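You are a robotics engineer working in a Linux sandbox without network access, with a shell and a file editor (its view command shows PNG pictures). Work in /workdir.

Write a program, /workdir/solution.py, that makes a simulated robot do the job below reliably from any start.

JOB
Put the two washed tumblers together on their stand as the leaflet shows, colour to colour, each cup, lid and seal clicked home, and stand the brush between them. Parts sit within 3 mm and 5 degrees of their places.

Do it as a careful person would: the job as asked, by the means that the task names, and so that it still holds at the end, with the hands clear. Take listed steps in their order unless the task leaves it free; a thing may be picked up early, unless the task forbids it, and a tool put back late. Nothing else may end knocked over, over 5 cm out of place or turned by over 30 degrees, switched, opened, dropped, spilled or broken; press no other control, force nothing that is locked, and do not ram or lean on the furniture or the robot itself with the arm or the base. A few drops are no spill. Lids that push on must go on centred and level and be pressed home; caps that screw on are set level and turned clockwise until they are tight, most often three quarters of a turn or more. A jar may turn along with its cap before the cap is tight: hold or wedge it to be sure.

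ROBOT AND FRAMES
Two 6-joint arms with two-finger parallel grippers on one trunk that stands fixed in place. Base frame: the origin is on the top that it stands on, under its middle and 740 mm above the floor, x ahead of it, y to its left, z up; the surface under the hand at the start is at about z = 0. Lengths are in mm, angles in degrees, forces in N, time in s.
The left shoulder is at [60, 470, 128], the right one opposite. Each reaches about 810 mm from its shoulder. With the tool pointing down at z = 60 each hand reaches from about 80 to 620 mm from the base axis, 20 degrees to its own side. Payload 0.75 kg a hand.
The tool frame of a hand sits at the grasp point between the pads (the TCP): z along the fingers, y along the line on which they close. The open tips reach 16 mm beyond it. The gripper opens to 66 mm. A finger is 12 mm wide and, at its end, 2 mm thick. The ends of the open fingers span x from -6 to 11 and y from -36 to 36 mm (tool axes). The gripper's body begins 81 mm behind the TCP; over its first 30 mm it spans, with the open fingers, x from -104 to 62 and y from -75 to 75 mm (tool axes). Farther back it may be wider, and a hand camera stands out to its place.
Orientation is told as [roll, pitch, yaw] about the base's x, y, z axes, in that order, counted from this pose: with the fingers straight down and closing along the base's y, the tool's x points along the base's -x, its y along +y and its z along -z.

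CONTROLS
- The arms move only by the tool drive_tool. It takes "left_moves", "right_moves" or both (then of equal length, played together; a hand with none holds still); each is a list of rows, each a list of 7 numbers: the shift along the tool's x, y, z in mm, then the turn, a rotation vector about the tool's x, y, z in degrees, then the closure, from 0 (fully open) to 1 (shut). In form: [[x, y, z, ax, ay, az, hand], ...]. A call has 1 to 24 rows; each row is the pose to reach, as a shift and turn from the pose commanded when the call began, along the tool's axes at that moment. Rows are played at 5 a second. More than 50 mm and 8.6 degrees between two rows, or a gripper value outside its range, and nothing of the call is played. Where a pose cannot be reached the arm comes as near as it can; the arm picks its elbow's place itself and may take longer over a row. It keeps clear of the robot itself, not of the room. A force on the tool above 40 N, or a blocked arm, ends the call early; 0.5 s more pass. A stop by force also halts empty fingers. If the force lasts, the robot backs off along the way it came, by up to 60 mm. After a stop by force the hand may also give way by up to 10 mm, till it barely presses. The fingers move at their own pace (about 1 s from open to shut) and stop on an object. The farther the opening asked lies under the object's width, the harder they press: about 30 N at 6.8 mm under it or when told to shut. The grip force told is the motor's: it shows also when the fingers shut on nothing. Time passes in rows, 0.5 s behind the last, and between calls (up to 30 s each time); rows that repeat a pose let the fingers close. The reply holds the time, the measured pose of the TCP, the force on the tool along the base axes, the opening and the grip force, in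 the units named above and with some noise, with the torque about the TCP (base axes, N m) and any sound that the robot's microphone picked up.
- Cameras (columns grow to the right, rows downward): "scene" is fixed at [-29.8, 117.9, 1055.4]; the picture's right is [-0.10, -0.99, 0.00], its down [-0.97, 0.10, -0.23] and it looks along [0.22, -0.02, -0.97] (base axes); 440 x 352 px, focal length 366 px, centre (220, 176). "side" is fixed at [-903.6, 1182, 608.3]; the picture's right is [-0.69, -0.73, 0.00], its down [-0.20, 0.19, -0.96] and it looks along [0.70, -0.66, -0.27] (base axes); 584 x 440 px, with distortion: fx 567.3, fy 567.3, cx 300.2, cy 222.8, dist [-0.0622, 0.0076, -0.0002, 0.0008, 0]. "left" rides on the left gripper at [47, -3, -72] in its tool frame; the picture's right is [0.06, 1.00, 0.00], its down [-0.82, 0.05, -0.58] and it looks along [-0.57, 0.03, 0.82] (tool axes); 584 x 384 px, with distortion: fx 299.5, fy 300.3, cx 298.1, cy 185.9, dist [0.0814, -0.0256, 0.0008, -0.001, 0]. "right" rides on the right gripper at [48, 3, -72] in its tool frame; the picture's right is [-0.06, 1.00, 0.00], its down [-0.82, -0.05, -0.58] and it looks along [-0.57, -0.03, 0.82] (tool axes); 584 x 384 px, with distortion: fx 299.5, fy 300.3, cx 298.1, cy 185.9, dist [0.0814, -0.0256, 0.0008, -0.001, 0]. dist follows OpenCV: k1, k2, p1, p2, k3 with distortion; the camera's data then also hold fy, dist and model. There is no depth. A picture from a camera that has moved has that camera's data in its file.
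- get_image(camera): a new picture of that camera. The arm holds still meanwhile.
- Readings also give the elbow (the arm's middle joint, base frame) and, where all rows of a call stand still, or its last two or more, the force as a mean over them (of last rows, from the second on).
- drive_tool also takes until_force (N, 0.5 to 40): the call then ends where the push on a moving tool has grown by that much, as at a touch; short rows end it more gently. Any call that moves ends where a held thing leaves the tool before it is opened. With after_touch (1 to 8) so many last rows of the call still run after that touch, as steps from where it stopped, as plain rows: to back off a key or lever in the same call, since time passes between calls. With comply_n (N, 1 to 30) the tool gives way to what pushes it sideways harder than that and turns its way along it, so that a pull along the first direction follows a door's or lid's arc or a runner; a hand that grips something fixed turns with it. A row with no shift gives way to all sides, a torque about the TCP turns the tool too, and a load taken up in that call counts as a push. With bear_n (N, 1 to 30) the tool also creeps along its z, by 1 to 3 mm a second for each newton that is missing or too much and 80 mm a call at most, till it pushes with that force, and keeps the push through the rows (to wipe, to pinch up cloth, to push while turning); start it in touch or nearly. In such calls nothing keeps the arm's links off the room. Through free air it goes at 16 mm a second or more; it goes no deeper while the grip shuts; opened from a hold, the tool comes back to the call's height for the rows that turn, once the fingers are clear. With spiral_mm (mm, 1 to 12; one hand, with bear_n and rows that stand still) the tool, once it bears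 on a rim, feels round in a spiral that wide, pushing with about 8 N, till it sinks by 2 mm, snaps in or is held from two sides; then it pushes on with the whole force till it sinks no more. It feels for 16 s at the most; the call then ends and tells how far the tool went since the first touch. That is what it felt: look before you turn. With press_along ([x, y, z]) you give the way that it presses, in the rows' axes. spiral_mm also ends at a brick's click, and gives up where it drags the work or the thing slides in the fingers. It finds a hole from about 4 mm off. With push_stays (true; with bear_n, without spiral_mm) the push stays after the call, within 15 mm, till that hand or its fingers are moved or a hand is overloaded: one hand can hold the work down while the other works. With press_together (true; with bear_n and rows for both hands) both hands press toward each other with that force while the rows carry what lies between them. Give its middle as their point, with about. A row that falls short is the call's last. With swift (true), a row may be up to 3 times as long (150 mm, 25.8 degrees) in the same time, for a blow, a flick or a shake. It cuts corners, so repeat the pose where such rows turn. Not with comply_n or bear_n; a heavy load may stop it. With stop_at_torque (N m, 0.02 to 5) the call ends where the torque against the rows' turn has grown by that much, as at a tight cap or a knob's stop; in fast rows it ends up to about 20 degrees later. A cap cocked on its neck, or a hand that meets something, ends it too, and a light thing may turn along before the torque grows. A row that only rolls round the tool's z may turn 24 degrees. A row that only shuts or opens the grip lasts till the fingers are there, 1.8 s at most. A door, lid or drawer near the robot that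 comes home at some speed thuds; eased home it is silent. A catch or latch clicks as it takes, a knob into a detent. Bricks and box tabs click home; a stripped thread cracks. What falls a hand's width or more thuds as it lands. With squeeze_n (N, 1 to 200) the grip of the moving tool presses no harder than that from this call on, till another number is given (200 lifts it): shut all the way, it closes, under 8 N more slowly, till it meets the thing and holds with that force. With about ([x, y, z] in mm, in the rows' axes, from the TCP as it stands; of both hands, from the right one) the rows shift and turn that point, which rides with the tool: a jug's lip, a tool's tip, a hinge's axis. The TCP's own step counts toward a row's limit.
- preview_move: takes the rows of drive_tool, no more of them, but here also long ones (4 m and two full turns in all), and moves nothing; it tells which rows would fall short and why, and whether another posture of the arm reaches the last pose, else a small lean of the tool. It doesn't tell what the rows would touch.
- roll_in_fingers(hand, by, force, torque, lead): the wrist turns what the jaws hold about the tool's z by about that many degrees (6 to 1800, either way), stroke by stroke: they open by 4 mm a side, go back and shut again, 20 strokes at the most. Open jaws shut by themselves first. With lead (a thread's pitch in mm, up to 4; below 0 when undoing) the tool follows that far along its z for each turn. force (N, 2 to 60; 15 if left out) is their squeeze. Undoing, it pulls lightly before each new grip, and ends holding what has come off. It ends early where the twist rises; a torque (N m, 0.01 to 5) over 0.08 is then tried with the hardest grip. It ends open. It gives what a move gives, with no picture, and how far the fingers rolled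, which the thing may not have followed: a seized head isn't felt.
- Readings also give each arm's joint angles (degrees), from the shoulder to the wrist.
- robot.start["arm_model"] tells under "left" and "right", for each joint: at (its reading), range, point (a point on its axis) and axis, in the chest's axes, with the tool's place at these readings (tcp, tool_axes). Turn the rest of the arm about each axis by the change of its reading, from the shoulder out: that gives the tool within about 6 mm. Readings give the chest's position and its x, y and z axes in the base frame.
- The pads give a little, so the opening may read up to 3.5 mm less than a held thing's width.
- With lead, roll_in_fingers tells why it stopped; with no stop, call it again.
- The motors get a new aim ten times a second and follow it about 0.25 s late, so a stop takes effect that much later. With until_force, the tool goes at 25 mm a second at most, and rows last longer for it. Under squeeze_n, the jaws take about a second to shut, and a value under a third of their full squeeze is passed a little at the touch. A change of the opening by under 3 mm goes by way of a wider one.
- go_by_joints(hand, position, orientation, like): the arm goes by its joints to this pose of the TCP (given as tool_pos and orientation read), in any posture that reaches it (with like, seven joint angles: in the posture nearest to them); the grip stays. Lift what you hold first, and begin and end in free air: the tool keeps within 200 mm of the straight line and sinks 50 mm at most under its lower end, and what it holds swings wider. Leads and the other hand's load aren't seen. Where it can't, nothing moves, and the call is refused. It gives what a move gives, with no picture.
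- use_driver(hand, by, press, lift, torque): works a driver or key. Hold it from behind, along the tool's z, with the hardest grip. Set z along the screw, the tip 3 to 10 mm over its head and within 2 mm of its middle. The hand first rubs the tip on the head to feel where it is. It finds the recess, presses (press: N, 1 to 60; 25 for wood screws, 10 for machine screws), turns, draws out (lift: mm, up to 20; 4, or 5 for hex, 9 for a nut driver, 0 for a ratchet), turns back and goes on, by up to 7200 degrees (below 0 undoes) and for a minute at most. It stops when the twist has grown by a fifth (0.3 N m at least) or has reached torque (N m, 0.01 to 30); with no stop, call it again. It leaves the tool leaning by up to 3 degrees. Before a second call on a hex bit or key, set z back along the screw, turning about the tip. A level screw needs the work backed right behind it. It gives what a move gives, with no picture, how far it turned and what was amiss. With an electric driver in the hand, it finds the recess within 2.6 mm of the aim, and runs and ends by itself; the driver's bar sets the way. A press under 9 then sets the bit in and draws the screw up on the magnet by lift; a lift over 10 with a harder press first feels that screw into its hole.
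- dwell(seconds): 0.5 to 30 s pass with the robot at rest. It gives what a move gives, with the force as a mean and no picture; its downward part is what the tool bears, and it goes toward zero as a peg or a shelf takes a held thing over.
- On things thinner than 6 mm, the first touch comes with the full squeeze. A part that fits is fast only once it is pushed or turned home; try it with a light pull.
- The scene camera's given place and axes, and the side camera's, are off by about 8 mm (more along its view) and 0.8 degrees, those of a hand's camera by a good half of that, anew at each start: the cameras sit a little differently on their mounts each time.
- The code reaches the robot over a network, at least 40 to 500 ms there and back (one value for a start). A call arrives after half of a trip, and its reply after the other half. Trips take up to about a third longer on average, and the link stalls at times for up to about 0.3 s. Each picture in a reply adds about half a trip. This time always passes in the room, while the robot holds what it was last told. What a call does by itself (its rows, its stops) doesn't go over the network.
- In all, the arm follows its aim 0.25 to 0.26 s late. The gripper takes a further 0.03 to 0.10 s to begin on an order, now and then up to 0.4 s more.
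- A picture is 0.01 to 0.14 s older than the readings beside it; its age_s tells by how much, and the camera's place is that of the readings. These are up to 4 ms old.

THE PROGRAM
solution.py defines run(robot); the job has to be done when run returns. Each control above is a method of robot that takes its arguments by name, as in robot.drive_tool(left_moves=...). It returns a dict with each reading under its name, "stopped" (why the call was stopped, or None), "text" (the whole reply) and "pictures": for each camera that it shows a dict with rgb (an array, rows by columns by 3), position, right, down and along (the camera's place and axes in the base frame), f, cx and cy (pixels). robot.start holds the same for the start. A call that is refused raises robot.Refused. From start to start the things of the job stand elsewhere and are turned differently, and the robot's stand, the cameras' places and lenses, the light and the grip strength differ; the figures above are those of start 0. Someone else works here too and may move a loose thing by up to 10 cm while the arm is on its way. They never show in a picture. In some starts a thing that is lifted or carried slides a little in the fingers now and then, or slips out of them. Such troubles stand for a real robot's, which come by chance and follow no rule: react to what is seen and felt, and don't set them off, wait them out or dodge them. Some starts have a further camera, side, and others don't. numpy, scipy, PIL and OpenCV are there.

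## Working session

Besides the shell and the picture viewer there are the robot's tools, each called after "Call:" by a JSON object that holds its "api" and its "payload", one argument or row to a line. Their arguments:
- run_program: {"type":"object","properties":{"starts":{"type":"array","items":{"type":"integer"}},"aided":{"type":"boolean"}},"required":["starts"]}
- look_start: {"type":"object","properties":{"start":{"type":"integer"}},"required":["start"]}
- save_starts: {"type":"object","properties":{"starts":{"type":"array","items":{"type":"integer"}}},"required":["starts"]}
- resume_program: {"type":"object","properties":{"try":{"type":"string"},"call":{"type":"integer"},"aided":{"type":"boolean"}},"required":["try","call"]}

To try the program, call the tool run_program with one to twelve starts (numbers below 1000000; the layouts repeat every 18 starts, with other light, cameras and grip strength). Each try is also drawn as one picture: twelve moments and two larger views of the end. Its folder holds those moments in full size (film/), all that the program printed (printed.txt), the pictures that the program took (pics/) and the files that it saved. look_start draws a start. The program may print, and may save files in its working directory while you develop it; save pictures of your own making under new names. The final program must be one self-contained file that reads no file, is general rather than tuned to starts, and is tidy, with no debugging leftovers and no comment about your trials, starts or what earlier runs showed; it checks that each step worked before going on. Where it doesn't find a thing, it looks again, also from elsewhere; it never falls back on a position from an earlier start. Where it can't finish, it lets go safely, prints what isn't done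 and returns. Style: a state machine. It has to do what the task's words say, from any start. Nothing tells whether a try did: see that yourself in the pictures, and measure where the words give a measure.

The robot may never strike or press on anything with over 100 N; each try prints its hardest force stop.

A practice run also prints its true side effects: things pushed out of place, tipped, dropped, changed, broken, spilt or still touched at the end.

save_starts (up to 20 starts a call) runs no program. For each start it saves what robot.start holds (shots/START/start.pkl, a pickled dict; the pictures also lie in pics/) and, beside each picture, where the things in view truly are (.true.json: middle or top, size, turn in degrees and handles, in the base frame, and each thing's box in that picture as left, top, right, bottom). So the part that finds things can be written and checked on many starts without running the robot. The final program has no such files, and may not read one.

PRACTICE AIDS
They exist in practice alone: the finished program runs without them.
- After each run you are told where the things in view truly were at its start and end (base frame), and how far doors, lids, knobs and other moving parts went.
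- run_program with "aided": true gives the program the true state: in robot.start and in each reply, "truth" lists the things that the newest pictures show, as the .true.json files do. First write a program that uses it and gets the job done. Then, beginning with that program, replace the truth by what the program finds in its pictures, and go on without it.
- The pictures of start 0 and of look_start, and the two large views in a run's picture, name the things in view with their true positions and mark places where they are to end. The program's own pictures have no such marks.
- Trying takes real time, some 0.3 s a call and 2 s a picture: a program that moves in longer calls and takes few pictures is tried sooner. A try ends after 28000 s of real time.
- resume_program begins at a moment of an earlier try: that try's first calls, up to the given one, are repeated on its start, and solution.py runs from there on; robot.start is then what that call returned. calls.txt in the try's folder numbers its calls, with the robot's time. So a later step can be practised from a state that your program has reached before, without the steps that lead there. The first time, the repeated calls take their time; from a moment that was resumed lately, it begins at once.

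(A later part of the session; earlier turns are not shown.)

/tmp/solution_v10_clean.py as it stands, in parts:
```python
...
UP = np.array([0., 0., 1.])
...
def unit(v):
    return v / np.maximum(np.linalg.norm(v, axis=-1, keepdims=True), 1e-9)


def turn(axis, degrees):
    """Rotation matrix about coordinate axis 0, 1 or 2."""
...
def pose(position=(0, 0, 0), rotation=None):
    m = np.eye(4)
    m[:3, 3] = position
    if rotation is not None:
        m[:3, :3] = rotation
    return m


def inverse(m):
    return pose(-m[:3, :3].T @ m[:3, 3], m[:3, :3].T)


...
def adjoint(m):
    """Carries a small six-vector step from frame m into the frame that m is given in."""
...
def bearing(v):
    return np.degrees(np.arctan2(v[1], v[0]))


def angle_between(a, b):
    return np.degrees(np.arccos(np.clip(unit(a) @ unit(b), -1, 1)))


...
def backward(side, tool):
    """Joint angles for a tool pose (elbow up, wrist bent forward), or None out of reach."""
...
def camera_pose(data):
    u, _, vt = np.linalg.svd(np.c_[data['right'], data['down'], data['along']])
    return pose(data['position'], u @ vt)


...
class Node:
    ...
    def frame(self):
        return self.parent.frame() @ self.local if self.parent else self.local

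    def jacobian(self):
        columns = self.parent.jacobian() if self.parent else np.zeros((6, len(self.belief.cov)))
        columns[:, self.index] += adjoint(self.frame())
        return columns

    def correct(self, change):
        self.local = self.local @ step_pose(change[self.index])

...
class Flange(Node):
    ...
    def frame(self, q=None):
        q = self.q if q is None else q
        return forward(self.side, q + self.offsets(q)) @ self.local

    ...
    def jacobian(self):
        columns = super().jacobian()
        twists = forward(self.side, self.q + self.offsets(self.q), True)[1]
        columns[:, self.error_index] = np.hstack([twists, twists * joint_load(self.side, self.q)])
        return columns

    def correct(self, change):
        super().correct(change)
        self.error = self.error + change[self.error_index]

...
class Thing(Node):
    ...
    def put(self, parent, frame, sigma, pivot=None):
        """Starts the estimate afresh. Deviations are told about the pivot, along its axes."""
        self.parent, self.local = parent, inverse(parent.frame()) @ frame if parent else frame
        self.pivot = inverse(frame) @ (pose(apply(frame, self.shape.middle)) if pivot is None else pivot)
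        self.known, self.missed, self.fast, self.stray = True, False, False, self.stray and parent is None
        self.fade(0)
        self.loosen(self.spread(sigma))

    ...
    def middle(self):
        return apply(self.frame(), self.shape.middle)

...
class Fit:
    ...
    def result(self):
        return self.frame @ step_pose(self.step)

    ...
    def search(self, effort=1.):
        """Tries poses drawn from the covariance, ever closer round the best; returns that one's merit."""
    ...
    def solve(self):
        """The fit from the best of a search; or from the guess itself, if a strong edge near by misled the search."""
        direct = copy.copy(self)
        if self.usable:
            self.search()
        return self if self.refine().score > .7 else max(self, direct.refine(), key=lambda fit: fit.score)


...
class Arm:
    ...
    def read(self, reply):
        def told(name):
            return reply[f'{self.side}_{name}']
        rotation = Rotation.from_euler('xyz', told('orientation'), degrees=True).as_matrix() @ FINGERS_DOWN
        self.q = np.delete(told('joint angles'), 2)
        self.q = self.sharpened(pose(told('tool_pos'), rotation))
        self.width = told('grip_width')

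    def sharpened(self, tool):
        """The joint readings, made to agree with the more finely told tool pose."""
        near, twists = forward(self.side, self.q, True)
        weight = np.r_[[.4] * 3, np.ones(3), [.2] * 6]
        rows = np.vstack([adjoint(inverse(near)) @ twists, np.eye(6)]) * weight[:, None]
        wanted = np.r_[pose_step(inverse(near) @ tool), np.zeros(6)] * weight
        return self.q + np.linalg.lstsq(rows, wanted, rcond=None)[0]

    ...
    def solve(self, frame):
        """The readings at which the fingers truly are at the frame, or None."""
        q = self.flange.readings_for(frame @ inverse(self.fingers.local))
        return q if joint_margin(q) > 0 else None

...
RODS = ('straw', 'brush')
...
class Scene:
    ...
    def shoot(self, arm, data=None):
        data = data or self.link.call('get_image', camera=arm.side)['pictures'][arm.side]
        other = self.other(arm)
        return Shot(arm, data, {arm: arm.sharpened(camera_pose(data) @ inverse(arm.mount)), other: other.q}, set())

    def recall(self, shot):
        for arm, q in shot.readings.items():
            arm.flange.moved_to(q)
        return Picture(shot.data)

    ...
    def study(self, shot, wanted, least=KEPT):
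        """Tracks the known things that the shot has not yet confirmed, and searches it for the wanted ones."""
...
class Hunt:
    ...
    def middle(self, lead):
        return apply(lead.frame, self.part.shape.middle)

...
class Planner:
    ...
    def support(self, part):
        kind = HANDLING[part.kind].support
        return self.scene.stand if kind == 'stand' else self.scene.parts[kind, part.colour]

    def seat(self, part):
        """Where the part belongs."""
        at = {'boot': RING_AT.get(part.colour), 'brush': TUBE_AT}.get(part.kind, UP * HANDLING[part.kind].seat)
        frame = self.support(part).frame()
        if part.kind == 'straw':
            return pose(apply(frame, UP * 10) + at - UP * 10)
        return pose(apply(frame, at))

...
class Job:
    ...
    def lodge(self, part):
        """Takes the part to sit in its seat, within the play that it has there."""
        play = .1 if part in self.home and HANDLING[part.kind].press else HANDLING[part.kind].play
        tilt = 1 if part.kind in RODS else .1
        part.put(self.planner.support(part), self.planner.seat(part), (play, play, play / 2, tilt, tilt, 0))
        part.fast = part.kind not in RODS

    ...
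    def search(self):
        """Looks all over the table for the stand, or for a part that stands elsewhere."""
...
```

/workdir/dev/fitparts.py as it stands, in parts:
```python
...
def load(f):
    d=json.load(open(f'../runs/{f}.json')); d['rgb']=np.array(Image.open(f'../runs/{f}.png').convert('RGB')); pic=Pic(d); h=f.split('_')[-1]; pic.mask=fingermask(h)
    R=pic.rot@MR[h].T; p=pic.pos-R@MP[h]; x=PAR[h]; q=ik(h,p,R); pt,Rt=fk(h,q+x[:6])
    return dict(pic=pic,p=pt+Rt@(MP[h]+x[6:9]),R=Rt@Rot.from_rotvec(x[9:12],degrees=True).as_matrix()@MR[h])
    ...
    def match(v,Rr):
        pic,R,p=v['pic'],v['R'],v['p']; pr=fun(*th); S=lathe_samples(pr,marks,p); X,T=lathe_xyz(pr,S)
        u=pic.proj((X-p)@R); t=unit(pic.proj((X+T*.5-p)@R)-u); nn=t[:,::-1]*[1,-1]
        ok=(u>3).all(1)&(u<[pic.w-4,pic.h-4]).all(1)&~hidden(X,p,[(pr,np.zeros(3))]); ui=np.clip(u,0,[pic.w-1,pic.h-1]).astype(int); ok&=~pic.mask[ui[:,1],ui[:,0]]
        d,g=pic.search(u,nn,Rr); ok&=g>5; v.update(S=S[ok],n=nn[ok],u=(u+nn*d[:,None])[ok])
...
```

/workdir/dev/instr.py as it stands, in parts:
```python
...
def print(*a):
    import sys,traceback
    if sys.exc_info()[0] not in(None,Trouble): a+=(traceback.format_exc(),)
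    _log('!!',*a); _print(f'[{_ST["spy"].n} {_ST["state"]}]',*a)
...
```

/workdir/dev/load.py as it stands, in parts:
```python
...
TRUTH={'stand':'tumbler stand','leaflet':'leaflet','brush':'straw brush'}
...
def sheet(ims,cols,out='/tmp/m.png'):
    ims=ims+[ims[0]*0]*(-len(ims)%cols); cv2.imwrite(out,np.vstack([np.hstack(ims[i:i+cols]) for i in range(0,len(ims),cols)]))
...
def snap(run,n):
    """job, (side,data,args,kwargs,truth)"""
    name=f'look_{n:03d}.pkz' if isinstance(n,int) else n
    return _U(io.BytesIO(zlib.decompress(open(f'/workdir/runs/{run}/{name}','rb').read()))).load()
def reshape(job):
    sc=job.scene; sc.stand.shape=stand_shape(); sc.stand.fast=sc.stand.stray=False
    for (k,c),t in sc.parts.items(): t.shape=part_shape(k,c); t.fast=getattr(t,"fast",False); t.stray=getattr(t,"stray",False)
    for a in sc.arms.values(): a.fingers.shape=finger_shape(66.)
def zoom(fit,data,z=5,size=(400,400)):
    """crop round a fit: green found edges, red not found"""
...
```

```bash
cd /workdir && cat > dev/rods.py <<'E'
"""true tilt/offset of each rod through its last insertion and release"""
import sys,re
for f in sys.argv[1:]:
    L=open(f).read().split('\n')
    for i,l in enumerate(L):
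        m=re.search(r'\] release (brush|\w+ straw) est (\[.*?\]) axis (\[.*?\]) true (\[.*?\])',l)
        if not m: continue
        before=[re.search(r' t(\d+) rel',x) for x in L[i-4:i]]; before=[b[1] for b in before if b]
        after=[re.search(r'true \[.*?\] t(\d+)',x) for x in L[i+1:i+4]]; after=[b[1] for b in after if b]
        nxt=next((x for x in L[i:] if '] choose' in x or '] prepare' in x),'')
        print(f.split('/')[1],m[1],'est',m[2],'axis',m[3],'true',m[4],'tilt before',','.join(before),'after',','.join(after),'|',re.sub(r'.*\] (choose|prepare)',r'\1',nxt)[:48])
E
python3 dev/rods.py runs/02[2-9]*/log.txt runs/03*/log.txt > /tmp/rods.txt; wc -l /tmp/rods.txt; grep -c brush /tmp/rods.txt; grep -E "after.*[2-9] ?[,|]|before [0-9,]*[2-9]" /tmp/rods.txt | cut -c1-200 | head -50
```

```text
338 /tmp/rods.txt
122
022_start12 brush est [2.51 0.2  0.07] axis [-0.45  0.18] true [1, 0, 0] tilt before 0,0,0,0 after 0,4,0 | choose brush true [1, 0, 0] home True doubted []
022_start13 brush est [0.93 3.65 0.51] axis [ 0.27 -0.58] true [1, 1, 0] tilt before 1,2,2,2 after 2,0,0 | choose brush true [0, -1, 0] home True doubted [
022_start14 brush est [3.19 1.1  0.46] axis [-0.5  -0.16] true [2, 0, 0] tilt before 0,0,0,0 after 0,0,0 | choose brush true [2, 0, 0] home True doubted []
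022_start16 orange straw est [2.3  3.64 1.25] axis [-0.65 -0.65] true [-1, 1, 1] tilt before 179,179,179,179 after 179,180,180 | choose orange straw true [0, -1, 1] home True do
022_start7 orange straw est [2.26 1.49 0.77] axis [-0.11 -0.68] true [0, 1, 1] tilt before 179,179,179,179 after 179,179,179 | choose orange straw true [-1, 1, 1] home True do
022_start8 orange straw est [3.08 1.17 1.87] axis [-0.71  0.25] true [0, 0, 1] tilt before 1,1,1,1 after 1,2,2 | choose orange straw true [-1, 0, 1] home True do
022_start8 brush est [0.87 3.58 0.82] axis [-0.24 -0.8 ] true [2, 1, 0] tilt before 0,0,0,0 after 0,0,0 | choose brush true [2, 1, 0] home True doubted []
023_start18 teal straw est [2.63 1.53 1.21] axis [-0.83  0.26] true [0, 0, 1] tilt before 1,1,1,1 after 1,4,4 | choose teal straw true [0, -2, 1] home True doub
023_start18 orange straw est [1.05 2.82 1.21] axis [-0.02 -0.58] true [0, 1, 1] tilt before 180,180,180,180 after 180,180,180 | choose orange straw true [1, 0, 1] home True dou
023_start21 brush est [-0.09  2.43 -0.67] axis [ 0.01 -0.69] true [1, 2, 0] tilt before 0,0,0,0 after 0,0,0 | choose brush true [1, 2, 0] home True doubted []
023_start25 orange straw est [1.76 0.52 1.95] axis [-0.47  0.49] true [-1, 1, 1] tilt before 180,179,179,179 after 179,180,180 | choose orange straw true [-1, 0, 1] home True do
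023_start25 brush est [1.37 3.13 0.75] axis [-0.91 -0.67] true [1, 1, 0] tilt before 0,0,0,0 after 0,0,0 | choose brush true [1, 2, 0] home True doubted []
023_start33 brush est [0.97 0.77 0.39] axis [-1.19 -0.07] true [-1, 1, 0] tilt before 2,2,2,2 after 2,0,0 | choose brush true [1, -2, 0] home True doubted [
023_start35 orange straw est [-0.05  1.32 -8.65] axis [57.28  1.41] true [-105, -345, -78] tilt before 93,96,98,102 after 103,90,90 | choose orange straw 
023_start35 orange straw est [ 0.05  1.66 -5.13] axis [57.28  1.3 ] true [-106, -344, -79] tilt before 90,96,100 after 101,90,90 | choose orange straw 
023_start37 teal straw est [ 0.34 -0.37 -6.4 ] axis [54.45 17.84] true [-44, -503, -77] tilt before 90,96,104 after 104,90,90 | choose teal straw 
023_start37 teal straw est [ 0.83 -0.74 -5.68] axis [54.39 18.02] true [-44, -505, -78] tilt before 90,96,102 after 102,90,90 | choose teal straw 
024_start16 orange straw est [0.59 2.98 0.84] axis [-0.54 -0.71] true [0, 1, 1] tilt before 180,180,180,180 after 180,180,180 | choose orange straw true [0, 1, 1] home True dou
024_start33 orange straw est [0.92 0.13 0.74] axis [-0.61  0.16] true [0, -1, 1] tilt before 180,179,179,179 after 179,180,180 | choose orange straw true [0, -1, 1] home True do
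024_start36 orange straw est [-0.19  4.83 -1.82] axis [ 0.61 -1.34] true [0, 0, 1] tilt before 179,179,179,179 after 179,180,180 | choose orange straw true [0, 1, 1] home True dou
024_start39 orange straw est [2.67 0.05 0.43] axis [-0.57  0.28] true [-1, 0, 1] tilt before 180,179,179,179 after 179,180,180 | choose orange straw true [0, 0, 1] home True dou
024_start42 brush est [0.64 2.32 0.3 ] axis [-0.35 -0.29] true [0, 1, 0] tilt before 0,0,0,0 after 0,4,3 | choose brush true [1, -4, 0] home True doubted [
024_start43 teal straw est [2.04 0.97 1.51] axis [-0.77 -0.03] true [-1, 1, 1] tilt before 180,180,180,180 after 180,180,180 | choose teal straw true [-1, 1, 1] home True doub
024_start43 brush est [0.88 1.58 0.56] axis [ 0.23 -0.42] true [1, 1, 0] tilt before 0,0,0,0 after 0,0,0 | choose brush true [1, 2, 0] home True doubted []
024_start44 brush est [0.82 4.01 0.19] axis [ 0.58 -0.64] true [3, 0, 0] tilt before 1,1,2,2 after 2,0,0 | choose brush true [1, -1, 0] home True doubted [
025_start48 teal straw est [ 0.62  1.26 -0.62] axis [-0.34 -0.69] true [0, 0, 0] tilt before 0,1,1,1 after 4,5 | prepare teal straw 
025_start48 brush est [0.19 0.77 1.01] axis [-0.16 -0.35] true [0, -1, 0] tilt before 0,1,0 after 4,4 | choose brush true [3, -3, 0] home True doubted [
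025_start49 brush est [2.69 2.25 0.92] axis [-0.53  0.02] true [2, 2, 0] tilt before 0,1,1 after 4,4 | prepare brush 
025_start50 teal straw est [2.59 1.65 1.38] axis [-0.64 -0.22] true [0, 0, 0] tilt before 0,0,0,0 after 5,5 | choose teal straw true [0, -2, 0] home True doub
025_start50 brush est [ -1.28   0.96 -10.04] axis [16.15 54.97] true [-213, -65, -94] tilt before 89,89,89,90 after 90,90,90 | choose brush 
025_start50 brush est [2.44 0.42 0.62] axis [-0.57  0.03] true [1, 0, 0] tilt before 0,0,0,0 after 4,4 | prepare brush 
025_start51 brush est [ 0.47 -0.12  0.15] axis [-0.49  0.09] true [0, 0, 0] tilt before 0,0,0,0 after 4,4 | prepare brush 
025_start51 brush est [ 2.91  3.29 -0.68] axis [-1.32 -1.38] true [0, 0, 0] tilt before 1,1 after 1,3,3 | prepare brush 
025_start51 brush est [1.17 0.37 0.01] axis [-0.04 -0.05] true [0, -1, 0] tilt before 0,0 after 0,0,0 | choose brush true [1, -2, 0] home True doubted [
025_start52 teal straw est [1.59 1.3  0.78] axis [-0.6   0.02] true [0, 1, 0] tilt before 0,0,0,0 after 4,5 | prepare teal straw 
025_start52 teal straw est [ 0.21  2.47 -0.05] axis [ 0.16 -0.71] true [-1, -1, 0] tilt before 3,3,3 after 3,3,3 | choose teal straw true [-1, -1, 0] home True dou
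025_start52 orange straw est [1.41 1.46 1.31] axis [-0.57 -0.83] true [0, -1, 0] tilt before 1,0,0,0 after 4,4 | choose orange straw true [1, 1, 0] home True dou
025_start52 brush est [1.84 2.27 0.92] axis [-0.65 -0.31] true [1, 1, 0] tilt before 0,0,0,0 after 4,4 | prepare brush 
025_start53 teal straw est [-0.03  1.43  1.43] axis [ 0.56 -0.41] true [0, 1, 0] tilt before 179,179,179,179 after 177,177 | prepare teal straw 
025_start53 teal straw est [ 1.46  2.16 -0.4 ] axis [-0.17 -0.31] true [0, 0, 0] tilt before 180,180 after 179,180,180 | choose teal straw true [-1, 0, 0] home True doub
025_start53 orange straw est [1.21 0.47 1.12] axis [-0.79 -0.74] true [0, -1, 0] tilt before 1,1,1,1 after 4,4 | prepare orange straw 
025_start53 brush est [1.4  1.2  0.55] axis [0.33 0.16] true [1, 2, 0] tilt before 0,0,1 after 4,4 | prepare brush 
025_start54 teal straw est [-0.13  1.12  0.39] axis [ 0.37 -0.48] true [1, 0, 0] tilt before 0,0,1,1 after 5,5 | choose teal straw true [-2, -1, 0] home True dou
025_start54 orange straw est [1.04 1.25 0.16] axis [-0.95 -0.5 ] true [0, 0, 0] tilt before 0,0,0,1 after 3,4 | choose orange straw true [0, -1, 0] home True do
025_start54 brush est [1.72 1.42 0.16] axis [-0.56 -0.09] true [1, 1, 0] tilt before 0,0,0,0 after 4,4 | prepare brush 
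025_start54 orange straw est [1.48 2.72 0.13] axis [-0.31 -0.77] true [0, -1, 0] tilt before 2,2 after 2,2,2 | choose orange straw true [0, 0, 0] home True dou
025_start55 teal straw est [1.44 0.9  0.6 ] axis [-0.58  0.5 ] true [1, 0, 0] tilt before 1,1,1,1 after 5,5 | prepare teal straw 
025_start55 teal straw est [-0.16  0.47  1.99] axis [0.08 0.2 ] true [-1, -2, 2] tilt before 2,2 after 2,1,1 | choose teal straw true [-1, -1, 0] home True dou
025_start55 orange straw est [0.57 2.37 0.19] axis [ 0.1  -0.32] true [0, 1, 0] tilt before 1,1,0,0 after 4,5 | prepare orange straw 
025_start55 orange straw est [1.23 2.1  0.22] axis [-0.19 -1.1 ] true [-1, -1, 0] tilt before 2,2,2 after 2,2,2 | prepare orange straw 
```

```bash
cd /workdir && export OMP_NUM_THREADS=1 && grep -E "^0(29|30)" /tmp/rods.txt | grep -E "prepare" | cut -c1-190; head -c 700 runs/031_start108/pics/437_right.json; echo; cat > dev/r108.py <<'E'
exec(open('/workdir/dev/load.py').read())
job,_=snap('033_start108',94); sc=job.scene; br=sc.parts['brush','']
def pic(n):
    d=json.load(open(f'/workdir/runs/031_start108/pics/{n}.json')); d['rgb']=cv2.imread(f'/workdir/runs/031_start108/pics/{n}.png')[...,::-1].copy(); return d
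def setq(side,d):
    a=sc.arms[side]; tool=camera_pose(d)@inverse(a.mount); a.q=backward(side,tool); a.q=a.sharpened(tool)
job.lodge(br)
setq('right',pic('433_right')); ims=[]
for n in ('432_left','433_right','434_left','437_right'):
    side=n.split('_')[1]; d=pic(n); setq(side,d); arm=sc.arms[side]
    if n=='437_right': arm.width=66.
    fits=sc.study(sc.shoot(arm,d),sc.things); f=fits.get(br)
    J=adjoint(inverse(br.frame()))@br.jacobian(); C=J@sc.belief.cov@J.T
    print(n,'bearing %.0f'%bearing(br.middle()-arm.camera.frame()[:3,3]),f and 'score %.2f edge %.2f paint %.2f shown %.2f'%(f.score,f.edge,f.paint,f.shown),'axis',np.degrees(br.frame()[:2,2]),'middle off',(br.middle()-job.planner.seat(br)[:3,3])[:2],'sd',np.sqrt(np.diag(C)))
    if f: ims.append(zoom(f,d,size=(400,600)))
sheet(ims,4)
E
python3 dev/r108.py
```

```text
029_start73 orange straw est [1.5  2.84 0.57] axis [ 0.2  -0.86] true [1, 0, 0] tilt before 0,0,0,1 after 1,3,3 | prepare orange straw 
029_start75 brush est [ 0.86 -0.59 -0.09] axis [-0.04 -0.05] true [1, 0, 0] tilt before 0,0,0 after 0,3,3 | prepare brush 
030_start88 brush est [1.68 2.33 0.37] axis [-0.66 -0.04] true [1, 0, 0] tilt before 0,0,0,1 after 1,4,4 | prepare brush 
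{"position": [232.2, -29.5, 263.8], "right": [-0.5918, 0.8024, 0.0777], "down": [0.4259, 0.2294, 0.8752], "along": [0.6844, 0.551, -0.4776], "f": 299.5, "cx": 298.1, "cy": 185.9, "fy": 300.3, "dist": [0.0814, -0.0256, 0.0008, -0.001, 0], "model": "radial", "age_s": 0.027}
432_left bearing -111 score 0.91 edge 0.91 paint 1.00 shown 0.75 axis [-1.21 -1.22] middle off [-0.78 -1.2 ] sd [0.91 1.47 0.45 0.75 0.34 0.2 ]
433_right bearing 41 None axis [-1.21 -1.22] middle off [-0.78 -1.2 ] sd [0.91 1.47 0.45 0.75 0.34 0.2 ]
434_left bearing -111 score 0.91 edge 0.91 paint 1.00 shown 0.75 axis [-1.37 -1.57] middle off [-0.86 -1.38] sd [0.8  1.3  0.44 0.68 0.3  0.17]
437_right bearing 41 score 0.83 edge 0.83 paint 1.00 shown 0.74 axis [-1.79 -2.64] middle off [-1.04 -2.23] sd [0.73 0.89 0.33 0.31 0.21 0.15]
```

View /tmp/m.png

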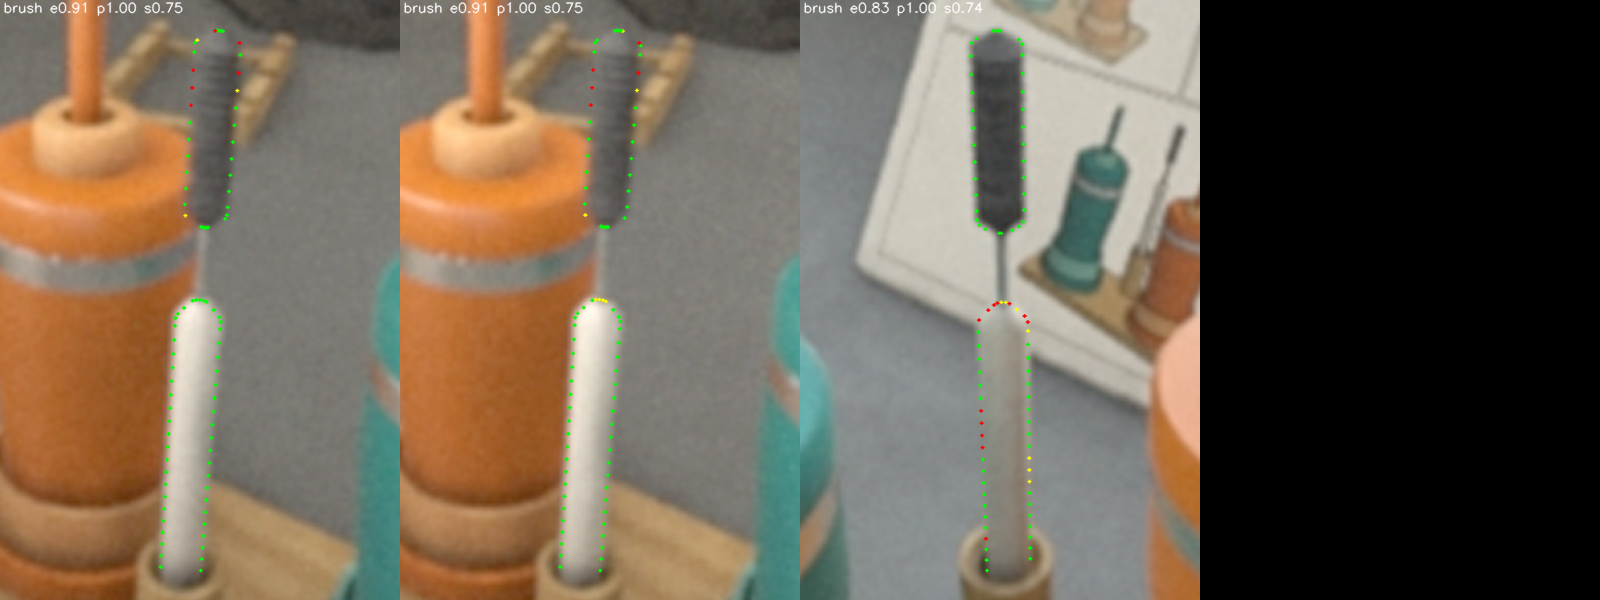

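```bash
cd /workdir && export OMP_NUM_THREADS=1 && cat > dev/r108.py <<'E'
exec(open('/workdir/dev/load.py').read())
def pic(n):
    d=json.load(open(f'/workdir/runs/031_start108/pics/{n}.json')); d['rgb']=cv2.imread(f'/workdir/runs/031_start108/pics/{n}.png')[...,::-1].copy(); return d
def setq(side,d):
    a=sc.arms[side]; tool=camera_pose(d)@inverse(a.mount); a.q=backward(side,tool); a.q=a.sharpened(tool)
for seed in range(int(sys.argv[1]),int(sys.argv[2])):
    job,_=snap('033_start108',94); sc=job.scene; br=sc.parts['brush','']
    w,V=np.linalg.eigh(sc.belief.cov); ch=V@(np.sqrt(np.maximum(w,0))*np.random.default_rng(seed).normal(size=len(w)))
    for node in sc.belief.nodes: node.correct(ch)
    job.lodge(br); setq('right',pic('433_right')); out=[]
    for n in ('432_left','433_right','434_left','437_right'):
        side=n.split('_')[1]; d=pic(n); setq(side,d); arm=sc.arms[side]
        if n=='437_right': arm.width=66.
        f=sc.study(sc.shoot(arm,d),sc.things).get(br)
        out.append(f"{f.score if f else 0:.2f}:{angle_between(br.frame()[:3,2],UP):.1f}")
    print(seed,*out,np.degrees(br.frame()[:2,2]),flush=True)
E
python3 dev/r108.py 0 14 > /tmp/a.txt & python3 dev/r108.py 14 28 > /tmp/b.txt; wait; cat /tmp/a.txt /tmp/b.txt; cat dev/stress.py
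```

```text
0 0.90:1.7 0.00:1.7 0.91:2.1 0.82:3.3 [-1.89 -2.69]
1 0.90:1.8 0.00:1.8 0.90:2.2 0.79:3.1 [-1.83 -2.55]
2 0.90:1.7 0.00:1.7 0.88:2.2 0.80:3.3 [-1.92 -2.7 ]
3 0.70:0.9 0.00:0.9 0.72:1.0 0.78:1.9 [-0.74 -1.78]
4 0.91:1.7 0.00:1.7 0.91:2.1 0.79:3.2 [-1.78 -2.63]
5 0.90:1.6 0.00:1.6 0.89:2.0 0.79:3.0 [-1.62 -2.54]
6 0.90:1.8 0.00:1.8 0.89:2.2 0.79:3.2 [-1.86 -2.66]
7 0.92:1.6 0.00:1.6 0.90:2.0 0.80:3.0 [-1.73 -2.46]
8 0.90:1.7 0.00:1.7 0.90:2.2 0.80:3.2 [-1.89 -2.64]
9 0.90:1.6 0.00:1.6 0.88:2.0 0.79:3.1 [-1.82 -2.54]
10 0.90:1.6 0.00:1.6 0.89:2.0 0.79:3.0 [-1.65 -2.56]
11 0.91:1.7 0.00:1.7 0.89:2.2 0.79:3.2 [-1.88 -2.54]
12 0.91:1.7 0.00:1.7 0.90:2.1 0.79:3.1 [-1.74 -2.61]
13 0.90:1.6 0.00:1.6 0.89:2.0 0.80:3.2 [-1.7  -2.66]
14 0.91:1.8 0.00:1.8 0.91:2.1 0.82:3.2 [-1.83 -2.57]
15 0.91:1.8 0.00:1.8 0.90:2.2 0.79:3.3 [-1.91 -2.7 ]
16 0.91:1.7 0.00:1.7 0.89:2.1 0.79:3.2 [-1.73 -2.68]
17 0.91:1.7 0.00:1.7 0.89:2.1 0.83:3.1 [-1.73 -2.61]
18 0.91:1.7 0.00:1.7 0.88:2.1 0.79:3.2 [-1.76 -2.64]
19 0.73:1.0 0.00:1.0 0.74:1.1 0.79:2.0 [-0.89 -1.75]
20 0.91:1.8 0.00:1.8 0.87:2.2 0.80:3.2 [-1.85 -2.65]
21 0.91:1.7 0.00:1.7 0.90:2.1 0.80:3.2 [-1.85 -2.64]
22 0.89:1.5 0.00:1.5 0.89:2.0 0.81:3.2 [-1.72 -2.65]
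23 0.91:1.7 0.00:1.7 0.92:2.2 0.80:3.4 [-1.89 -2.8 ]
24 0.90:1.6 0.00:1.6 0.90:2.1 0.82:3.1 [-1.75 -2.61]
25 0.91:1.6 0.00:1.6 0.89:2.0 0.80:3.1 [-1.72 -2.6 ]
26 0.90:1.7 0.00:1.7 0.90:2.0 0.79:3.1 [-1.72 -2.54]
27 0.90:1.5 0.00:1.5 0.89:1.9 0.79:3.0 [-1.64 -2.55]

# ======== dev stress: deliberate drops and leaning rods ========
_carry,_release,_plain_run=Job.carry,Job.release,run
_S={'dropped':set(),'tilted':set()}
def _stress_carry(s):
    rng=_S['rng']; part=s.part
    if part not in _S['dropped']:
        _S['dropped'].add(part)
        if rng.random()<.1 and part.kind!='straw':
            _carry(s); off=turn(2,rng.uniform(0,360))@[rng.uniform(4,22),0,0]+UP*rng.uniform(0,25)
            s.arm.glide(pose(off)@s.arm.frame()); _log('  DEVDROP',part.name,'over seat',np.round(off))
            s.arm.set_fingers(Arm.OPEN); raise Trouble('dev drop')
        if rng.random()<.25:
            arm=s.arm; here=part.middle(); seat=s.planner.seat(part)[:3,3]
            for _ in range(30):
                at=here+(seat-here)*rng.uniform(0,1)+rng.normal(size=3)*15; at[2]=rng.uniform(130,200)+70*(part.kind in RODS)
                lean=rng.choice([0,20,45,70]) if part.kind not in RODS else rng.uniform(0,60)
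                f=pose(at,leaning(bearing(at-SHOULDER[arm.side]),lean)); q=arm.solve(f)
                if q is not None and s.planner.route(arm,q): break
            s.travel(arm,f); _log('  DEVDROP',part.name,np.round(at),'lean',round(lean),'tilt',round(angle_between((arm.frame()@part.local)[:3,2],UP)))
            arm.set_fingers(Arm.OPEN); raise Trouble('dev drop')
    return _carry(s)
_stress_carry.__name__='carry'
def _stress_release(s):
    part=s.part
    if part.kind in RODS and s.plan.spot is None and part not in _S['tilted'] and _S['rng'].random()<.3:
        _S['tilted'].add(part); foot=(s.arm.frame()@part.local)[:3,3]; pivot=foot+UP*(120 if part.kind=='straw' else 22)
        axis=turn(2,_S['rng'].uniform(0,360))[:,0]; _log('  DEVTILT')
        s.arm.glide(pose(pivot+UP)@step_pose(np.r_[0,0,0,axis*4.5])@pose(-pivot)@s.arm.frame())
    return _release(s)
_stress_release.__name__='release'
Job.carry,Job.release=_stress_carry,_stress_release
def run(robot):
    _S['rng']=np.random.default_rng(int(abs(sum(robot.start['right_tool_pos'])*1000))); _plain_run(robot)
```

```bash
cd /workdir && export OMP_NUM_THREADS=1 && cat > dev/leanset.py <<'E'
"""index of looks with standing rods: run, look, state, rod, true tilt"""
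exec(open('/workdir/dev/load.py').read())
import re
out=[]
for run in sys.argv[2:]:
    run=run.split('/')[-1]; state=''; started=False; looks=[]
    for l in open(f'/workdir/runs/{run}/log.txt'):
        m=re.match(r'  \[\d+ t\d+\] (\w+) (.*)',l)
        if m: state=m[1]; started|=(state=='release' and 'straw' in m[2])
        m=re.match(r'    look (\d+)',l)
        if m and started and state in('check','inspect'): looks.append((int(m[1]),state))
    for n,state in looks:
        try: job,(side,data,_,_,truth)=snap(run,n)
        except Exception as e: print(run,n,e); continue
        for p in job.parts:
            if p.kind in RODS and p.known and p.parent is job.planner.support(p) and TRUTH[p.name] in truth and (state=='inspect' or p is job.part):
                t=truth[TRUTH[p.name]]['tilt']; out.append((run,n,state,p.name,min(t,180-t)))
pickle.dump(out,open(sys.argv[1],'wb')); print(len(out))
E
python3 dev/leanset.py /tmp/ls1.pkl runs/025* runs/027* runs/029* & python3 dev/leanset.py /tmp/ls2.pkl runs/026* runs/030* runs/033*; wait; python3 - <<'E'
import pickle,collections
L=pickle.load(open('/tmp/ls1.pkl','rb'))+pickle.load(open('/tmp/ls2.pkl','rb')); pickle.dump(L,open('/tmp/ls.pkl','wb'))
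print(sorted(collections.Counter((s,n.split()[-1],t) for r,k,s,n,t in L).items()))
print('tilted at inspect:',sorted({(r,n,t) for r,k,s,n,t in L if s=='inspect' and t>=3}))
E
```

```text
320
552
[(('check', 'brush', 0), 118), (('check', 'brush', 3), 6), (('check', 'brush', 4), 34), (('check', 'straw', 0), 176), (('check', 'straw', 1), 42), (('check', 'straw', 2), 14), (('check', 'straw', 3), 18), (('check', 'straw', 4), 46), (('check', 'straw', 5), 16), (('check', 'straw', 6), 4), (('check', 'straw', 7), 2), (('inspect', 'brush', 0), 136), (('inspect', 'brush', 4), 4), (('inspect', 'straw', 0), 184), (('inspect', 'straw', 1), 42), (('inspect', 'straw', 2), 6), (('inspect', 'straw', 3), 8), (('inspect', 'straw', 4), 14), (('inspect', 'straw', 5), 2)]
tilted at inspect: [('025_start48', 'brush', 4), ('025_start50', 'teal straw', 5), ('025_start52', 'orange straw', 4), ('025_start52', 'teal straw', 3), ('025_start54', 'orange straw', 4), ('025_start54', 'teal straw', 4), ('025_start58', 'orange straw', 4), ('025_start58', 'teal straw', 4), ('026_start59', 'teal straw', 4), ('026_start64', 'orange straw', 3), ('027_start65', 'teal straw', 3), ('027_start68', 'brush', 4)]
```

```bash
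cd /workdir && export OMP_NUM_THREADS=1 && cat > dev/leantest.py <<'E'
exec(open('/workdir/dev/load.py').read())
L=pickle.load(open('/tmp/ls.pkl','rb')); G={}
for r,n,s,name,t in L: G.setdefault((r,n,s),[]).append((name,t))
keys=[k for i,k in enumerate(G) if max(t for _,t in G[k])>=2 or k[2]=='inspect' or (k[1]//2)%3==0]
HOLE={'brush':23.,'straw':113.}
def measure(job,arm,pic,p,variant):
    sc=job.scene; seat=job.planner.seat(p); sup=job.planner.support(p); piv=seat@pose(UP*HOLE[p.kind])
    if variant==0: p.put(sup,seat,(1,1,.5,1,1,0)); starts=[seat]
    elif variant==1: p.put(sup,seat,(.7,.7,.5,2.5,2.5,0),piv); starts=[seat]
    else:
        p.put(sup,seat,(.7,.7,.5,2.,2.,0),piv)
        starts=[seat]+[piv@pose(rotation=turn(2,a)@turn(1,3.5)@turn(2,-a))@inverse(piv)@seat for a in range(0,360,60)]
    view=sc.view(arm); fits=[sc.fit(arm,pic,view,p,f) for f in starts]
    if not fits[0].usable or fits[0].shown<.2: return None
    fit=max((f.solve() for f in fits),key=lambda f:f.score)
    sight=unit((p.middle()-arm.camera.frame()[:3,3])*[1,1,0]); ax=np.degrees((inverse(seat)@fit.result())[:3,2]); ax=seat[:3,:3]@ax
    return round(fit.score,2),round(float(ax@np.cross(UP,sight)),2),round(float(ax@sight),2),round(bearing(sight)),round(fit.scale,2),round(fit.shown,2)
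out=[]
for r,n,s in keys[int(sys.argv[1])::2]:
    job,(side,data,_,_,truth)=snap(r,n); reshape(job); sc=job.scene; arm=sc.arms[side]; shot=sc.shoot(arm,data)
    rods=[p for p in job.parts if p.name in dict(G[r,n,s])]; shot.seen|=set(rods)
    sc.study(shot,()); pic=sc.recall(shot)
    for p in rods: out.append((r,n,s,p.name,dict(G[r,n,s])[p.name],side,p is job.part and side==job.arm.side and s=='check',[measure(job,arm,pic,p,v) for v in range(3)]))
pickle.dump(out,open(f'/tmp/lt{sys.argv[1]}.pkl','wb')); print(len(out))
E
time (python3 dev/leantest.py 0 & python3 dev/leantest.py 1; wait)
cat > dev/leanrep.py <<'E'
import pickle,numpy as np
R=pickle.load(open('/tmp/lt0.pkl','rb'))+pickle.load(open('/tmp/lt1.pkl','rb'))
for kind in('brush','straw'):
  for lo,hi in((0,0),(1,1),(2,2),(3,9)):
    for v in range(len(R[0][7])):
        M=[x[7][v] for x in R if kind in x[3] and lo<=x[4]<=hi and not x[6]]
        if not M: continue
        ok=np.array([m for m in M if m and m[0]>.5])
        tot=np.hypot(ok[:,1],ok[:,2])
        print(kind,f'true {lo}-{hi} v{v} n{len(M)} seen{len(ok)} score',np.percentile(ok[:,0],[10,50]).round(2),'|side|',np.percentile(abs(ok[:,1]),[10,50,90,100]).round(1),'|along|',np.percentile(abs(ok[:,2]),[10,50,90,100]).round(1),'total',np.percentile(tot,[0,10,50,90,100]).round(1))
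E
python3 dev/leanrep.py
```

```text
320
321
brush true 0-0 v0 n150 seen149 score [0.8  0.92] |side| [0.  0.1 0.3 0.8] |along| [0.  0.2 0.5 1. ] total [0.  0.1 0.2 0.6 1.1]
brush true 0-0 v1 n150 seen149 score [0.78 0.92] |side| [0.  0.1 0.3 0.8] |along| [0.1 0.4 0.9 3.4] total [0.  0.2 0.4 0.9 3.4]
brush true 0-0 v2 n150 seen149 score [0.82 0.93] |side| [0.  0.1 0.3 0.8] |along| [0.1 0.4 1.4 4.1] total [0.  0.1 0.4 1.5 4.1]
brush true 3-9 v0 n24 seen20 score [0.81 0.9 ] |side| [0.1 2.5 3.7 3.9] |along| [0.1 0.4 1.4 1.6] total [0.  0.1 2.7 3.8 3.9]
brush true 3-9 v1 n24 seen24 score [0.82 0.95] |side| [0.3 3.1 4.  4.4] |along| [1.  2.6 4.2 4.5] total [2.7 2.9 3.7 5.1 6.1]
brush true 3-9 v2 n24 seen24 score [0.85 0.96] |side| [0.3 3.  3.9 4.4] |along| [1.1 2.4 3.5 3.8] total [2.7 2.8 3.8 4.4 5. ]
straw true 0-0 v0 n213 seen183 score [0.85 0.94] |side| [0.  0.1 0.3 0.8] |along| [0.  0.1 0.3 0.7] total [0.  0.1 0.2 0.5 0.9]
straw true 0-0 v1 n213 seen183 score [0.85 0.94] |side| [0.  0.2 0.4 1.6] |along| [0.  0.4 0.9 2.2] total [0.  0.1 0.4 1.  2.2]
straw true 0-0 v2 n213 seen183 score [0.89 0.97] |side| [0.  0.1 0.5 1.3] |along| [0.1 0.8 3.  4.3] total [0.  0.1 0.8 3.  4.3]
straw true 1-1 v0 n47 seen37 score [0.86 0.94] |side| [0.1 0.3 0.9 1.1] |along| [0.  0.1 0.3 0.5] total [0.1 0.2 0.4 0.9 1.1]
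straw true 1-1 v1 n47 seen37 score [0.86 0.95] |side| [0.1 0.4 1.  1.4] |along| [0.  0.4 1.  1.4] total [0.2 0.3 0.6 1.3 1.7]
straw true 1-1 v2 n47 seen37 score [0.9  0.96] |side| [0.2 0.4 1.1 1.2] |along| [0.1 0.6 3.2 3.6] total [0.2 0.3 1.  3.2 3.6]
straw true 2-2 v0 n13 seen9 score [0.85 0.94] |side| [0.1 0.8 1.7 1.8] |along| [0.  0.1 0.4 0.7] total [0.1 0.2 0.8 1.7 2. ]
straw true 2-2 v1 n13 seen9 score [0.85 0.94] |side| [0.1 0.8 2.1 2.7] |along| [0.1 0.5 1.  2. ] total [0.3 0.5 1.  2.3 3.3]
straw true 2-2 v2 n13 seen9 score [0.88 0.97] |side| [0.1 0.9 2.1 2.7] |along| [0.1 1.6 3.1 3.4] total [0.3 0.3 2.2 3.4 3.5]
straw true 3-9 v0 n68 seen59 score [0.87 0.92] |side| [0.4 1.8 3.2 4.1] |along| [0.  0.1 0.5 1.1] total [0.2 0.5 1.8 3.2 4.1]
straw true 3-9 v1 n68 seen59 score [0.87 0.95] |side| [0.5 2.2 4.  4.6] |along| [0.1 0.6 1.5 2.9] total [0.4 0.9 2.4 4.1 4.7]
straw true 3-9 v2 n68 seen59 score [0.92 0.97] |side| [0.5 2.  3.9 4.6] |along| [0.2 1.  3.  3.5] total [0.4 0.8 3.  4.1 5.3]
real	3m3.820s
user	4m59.532s
sys	0m0.766s
```

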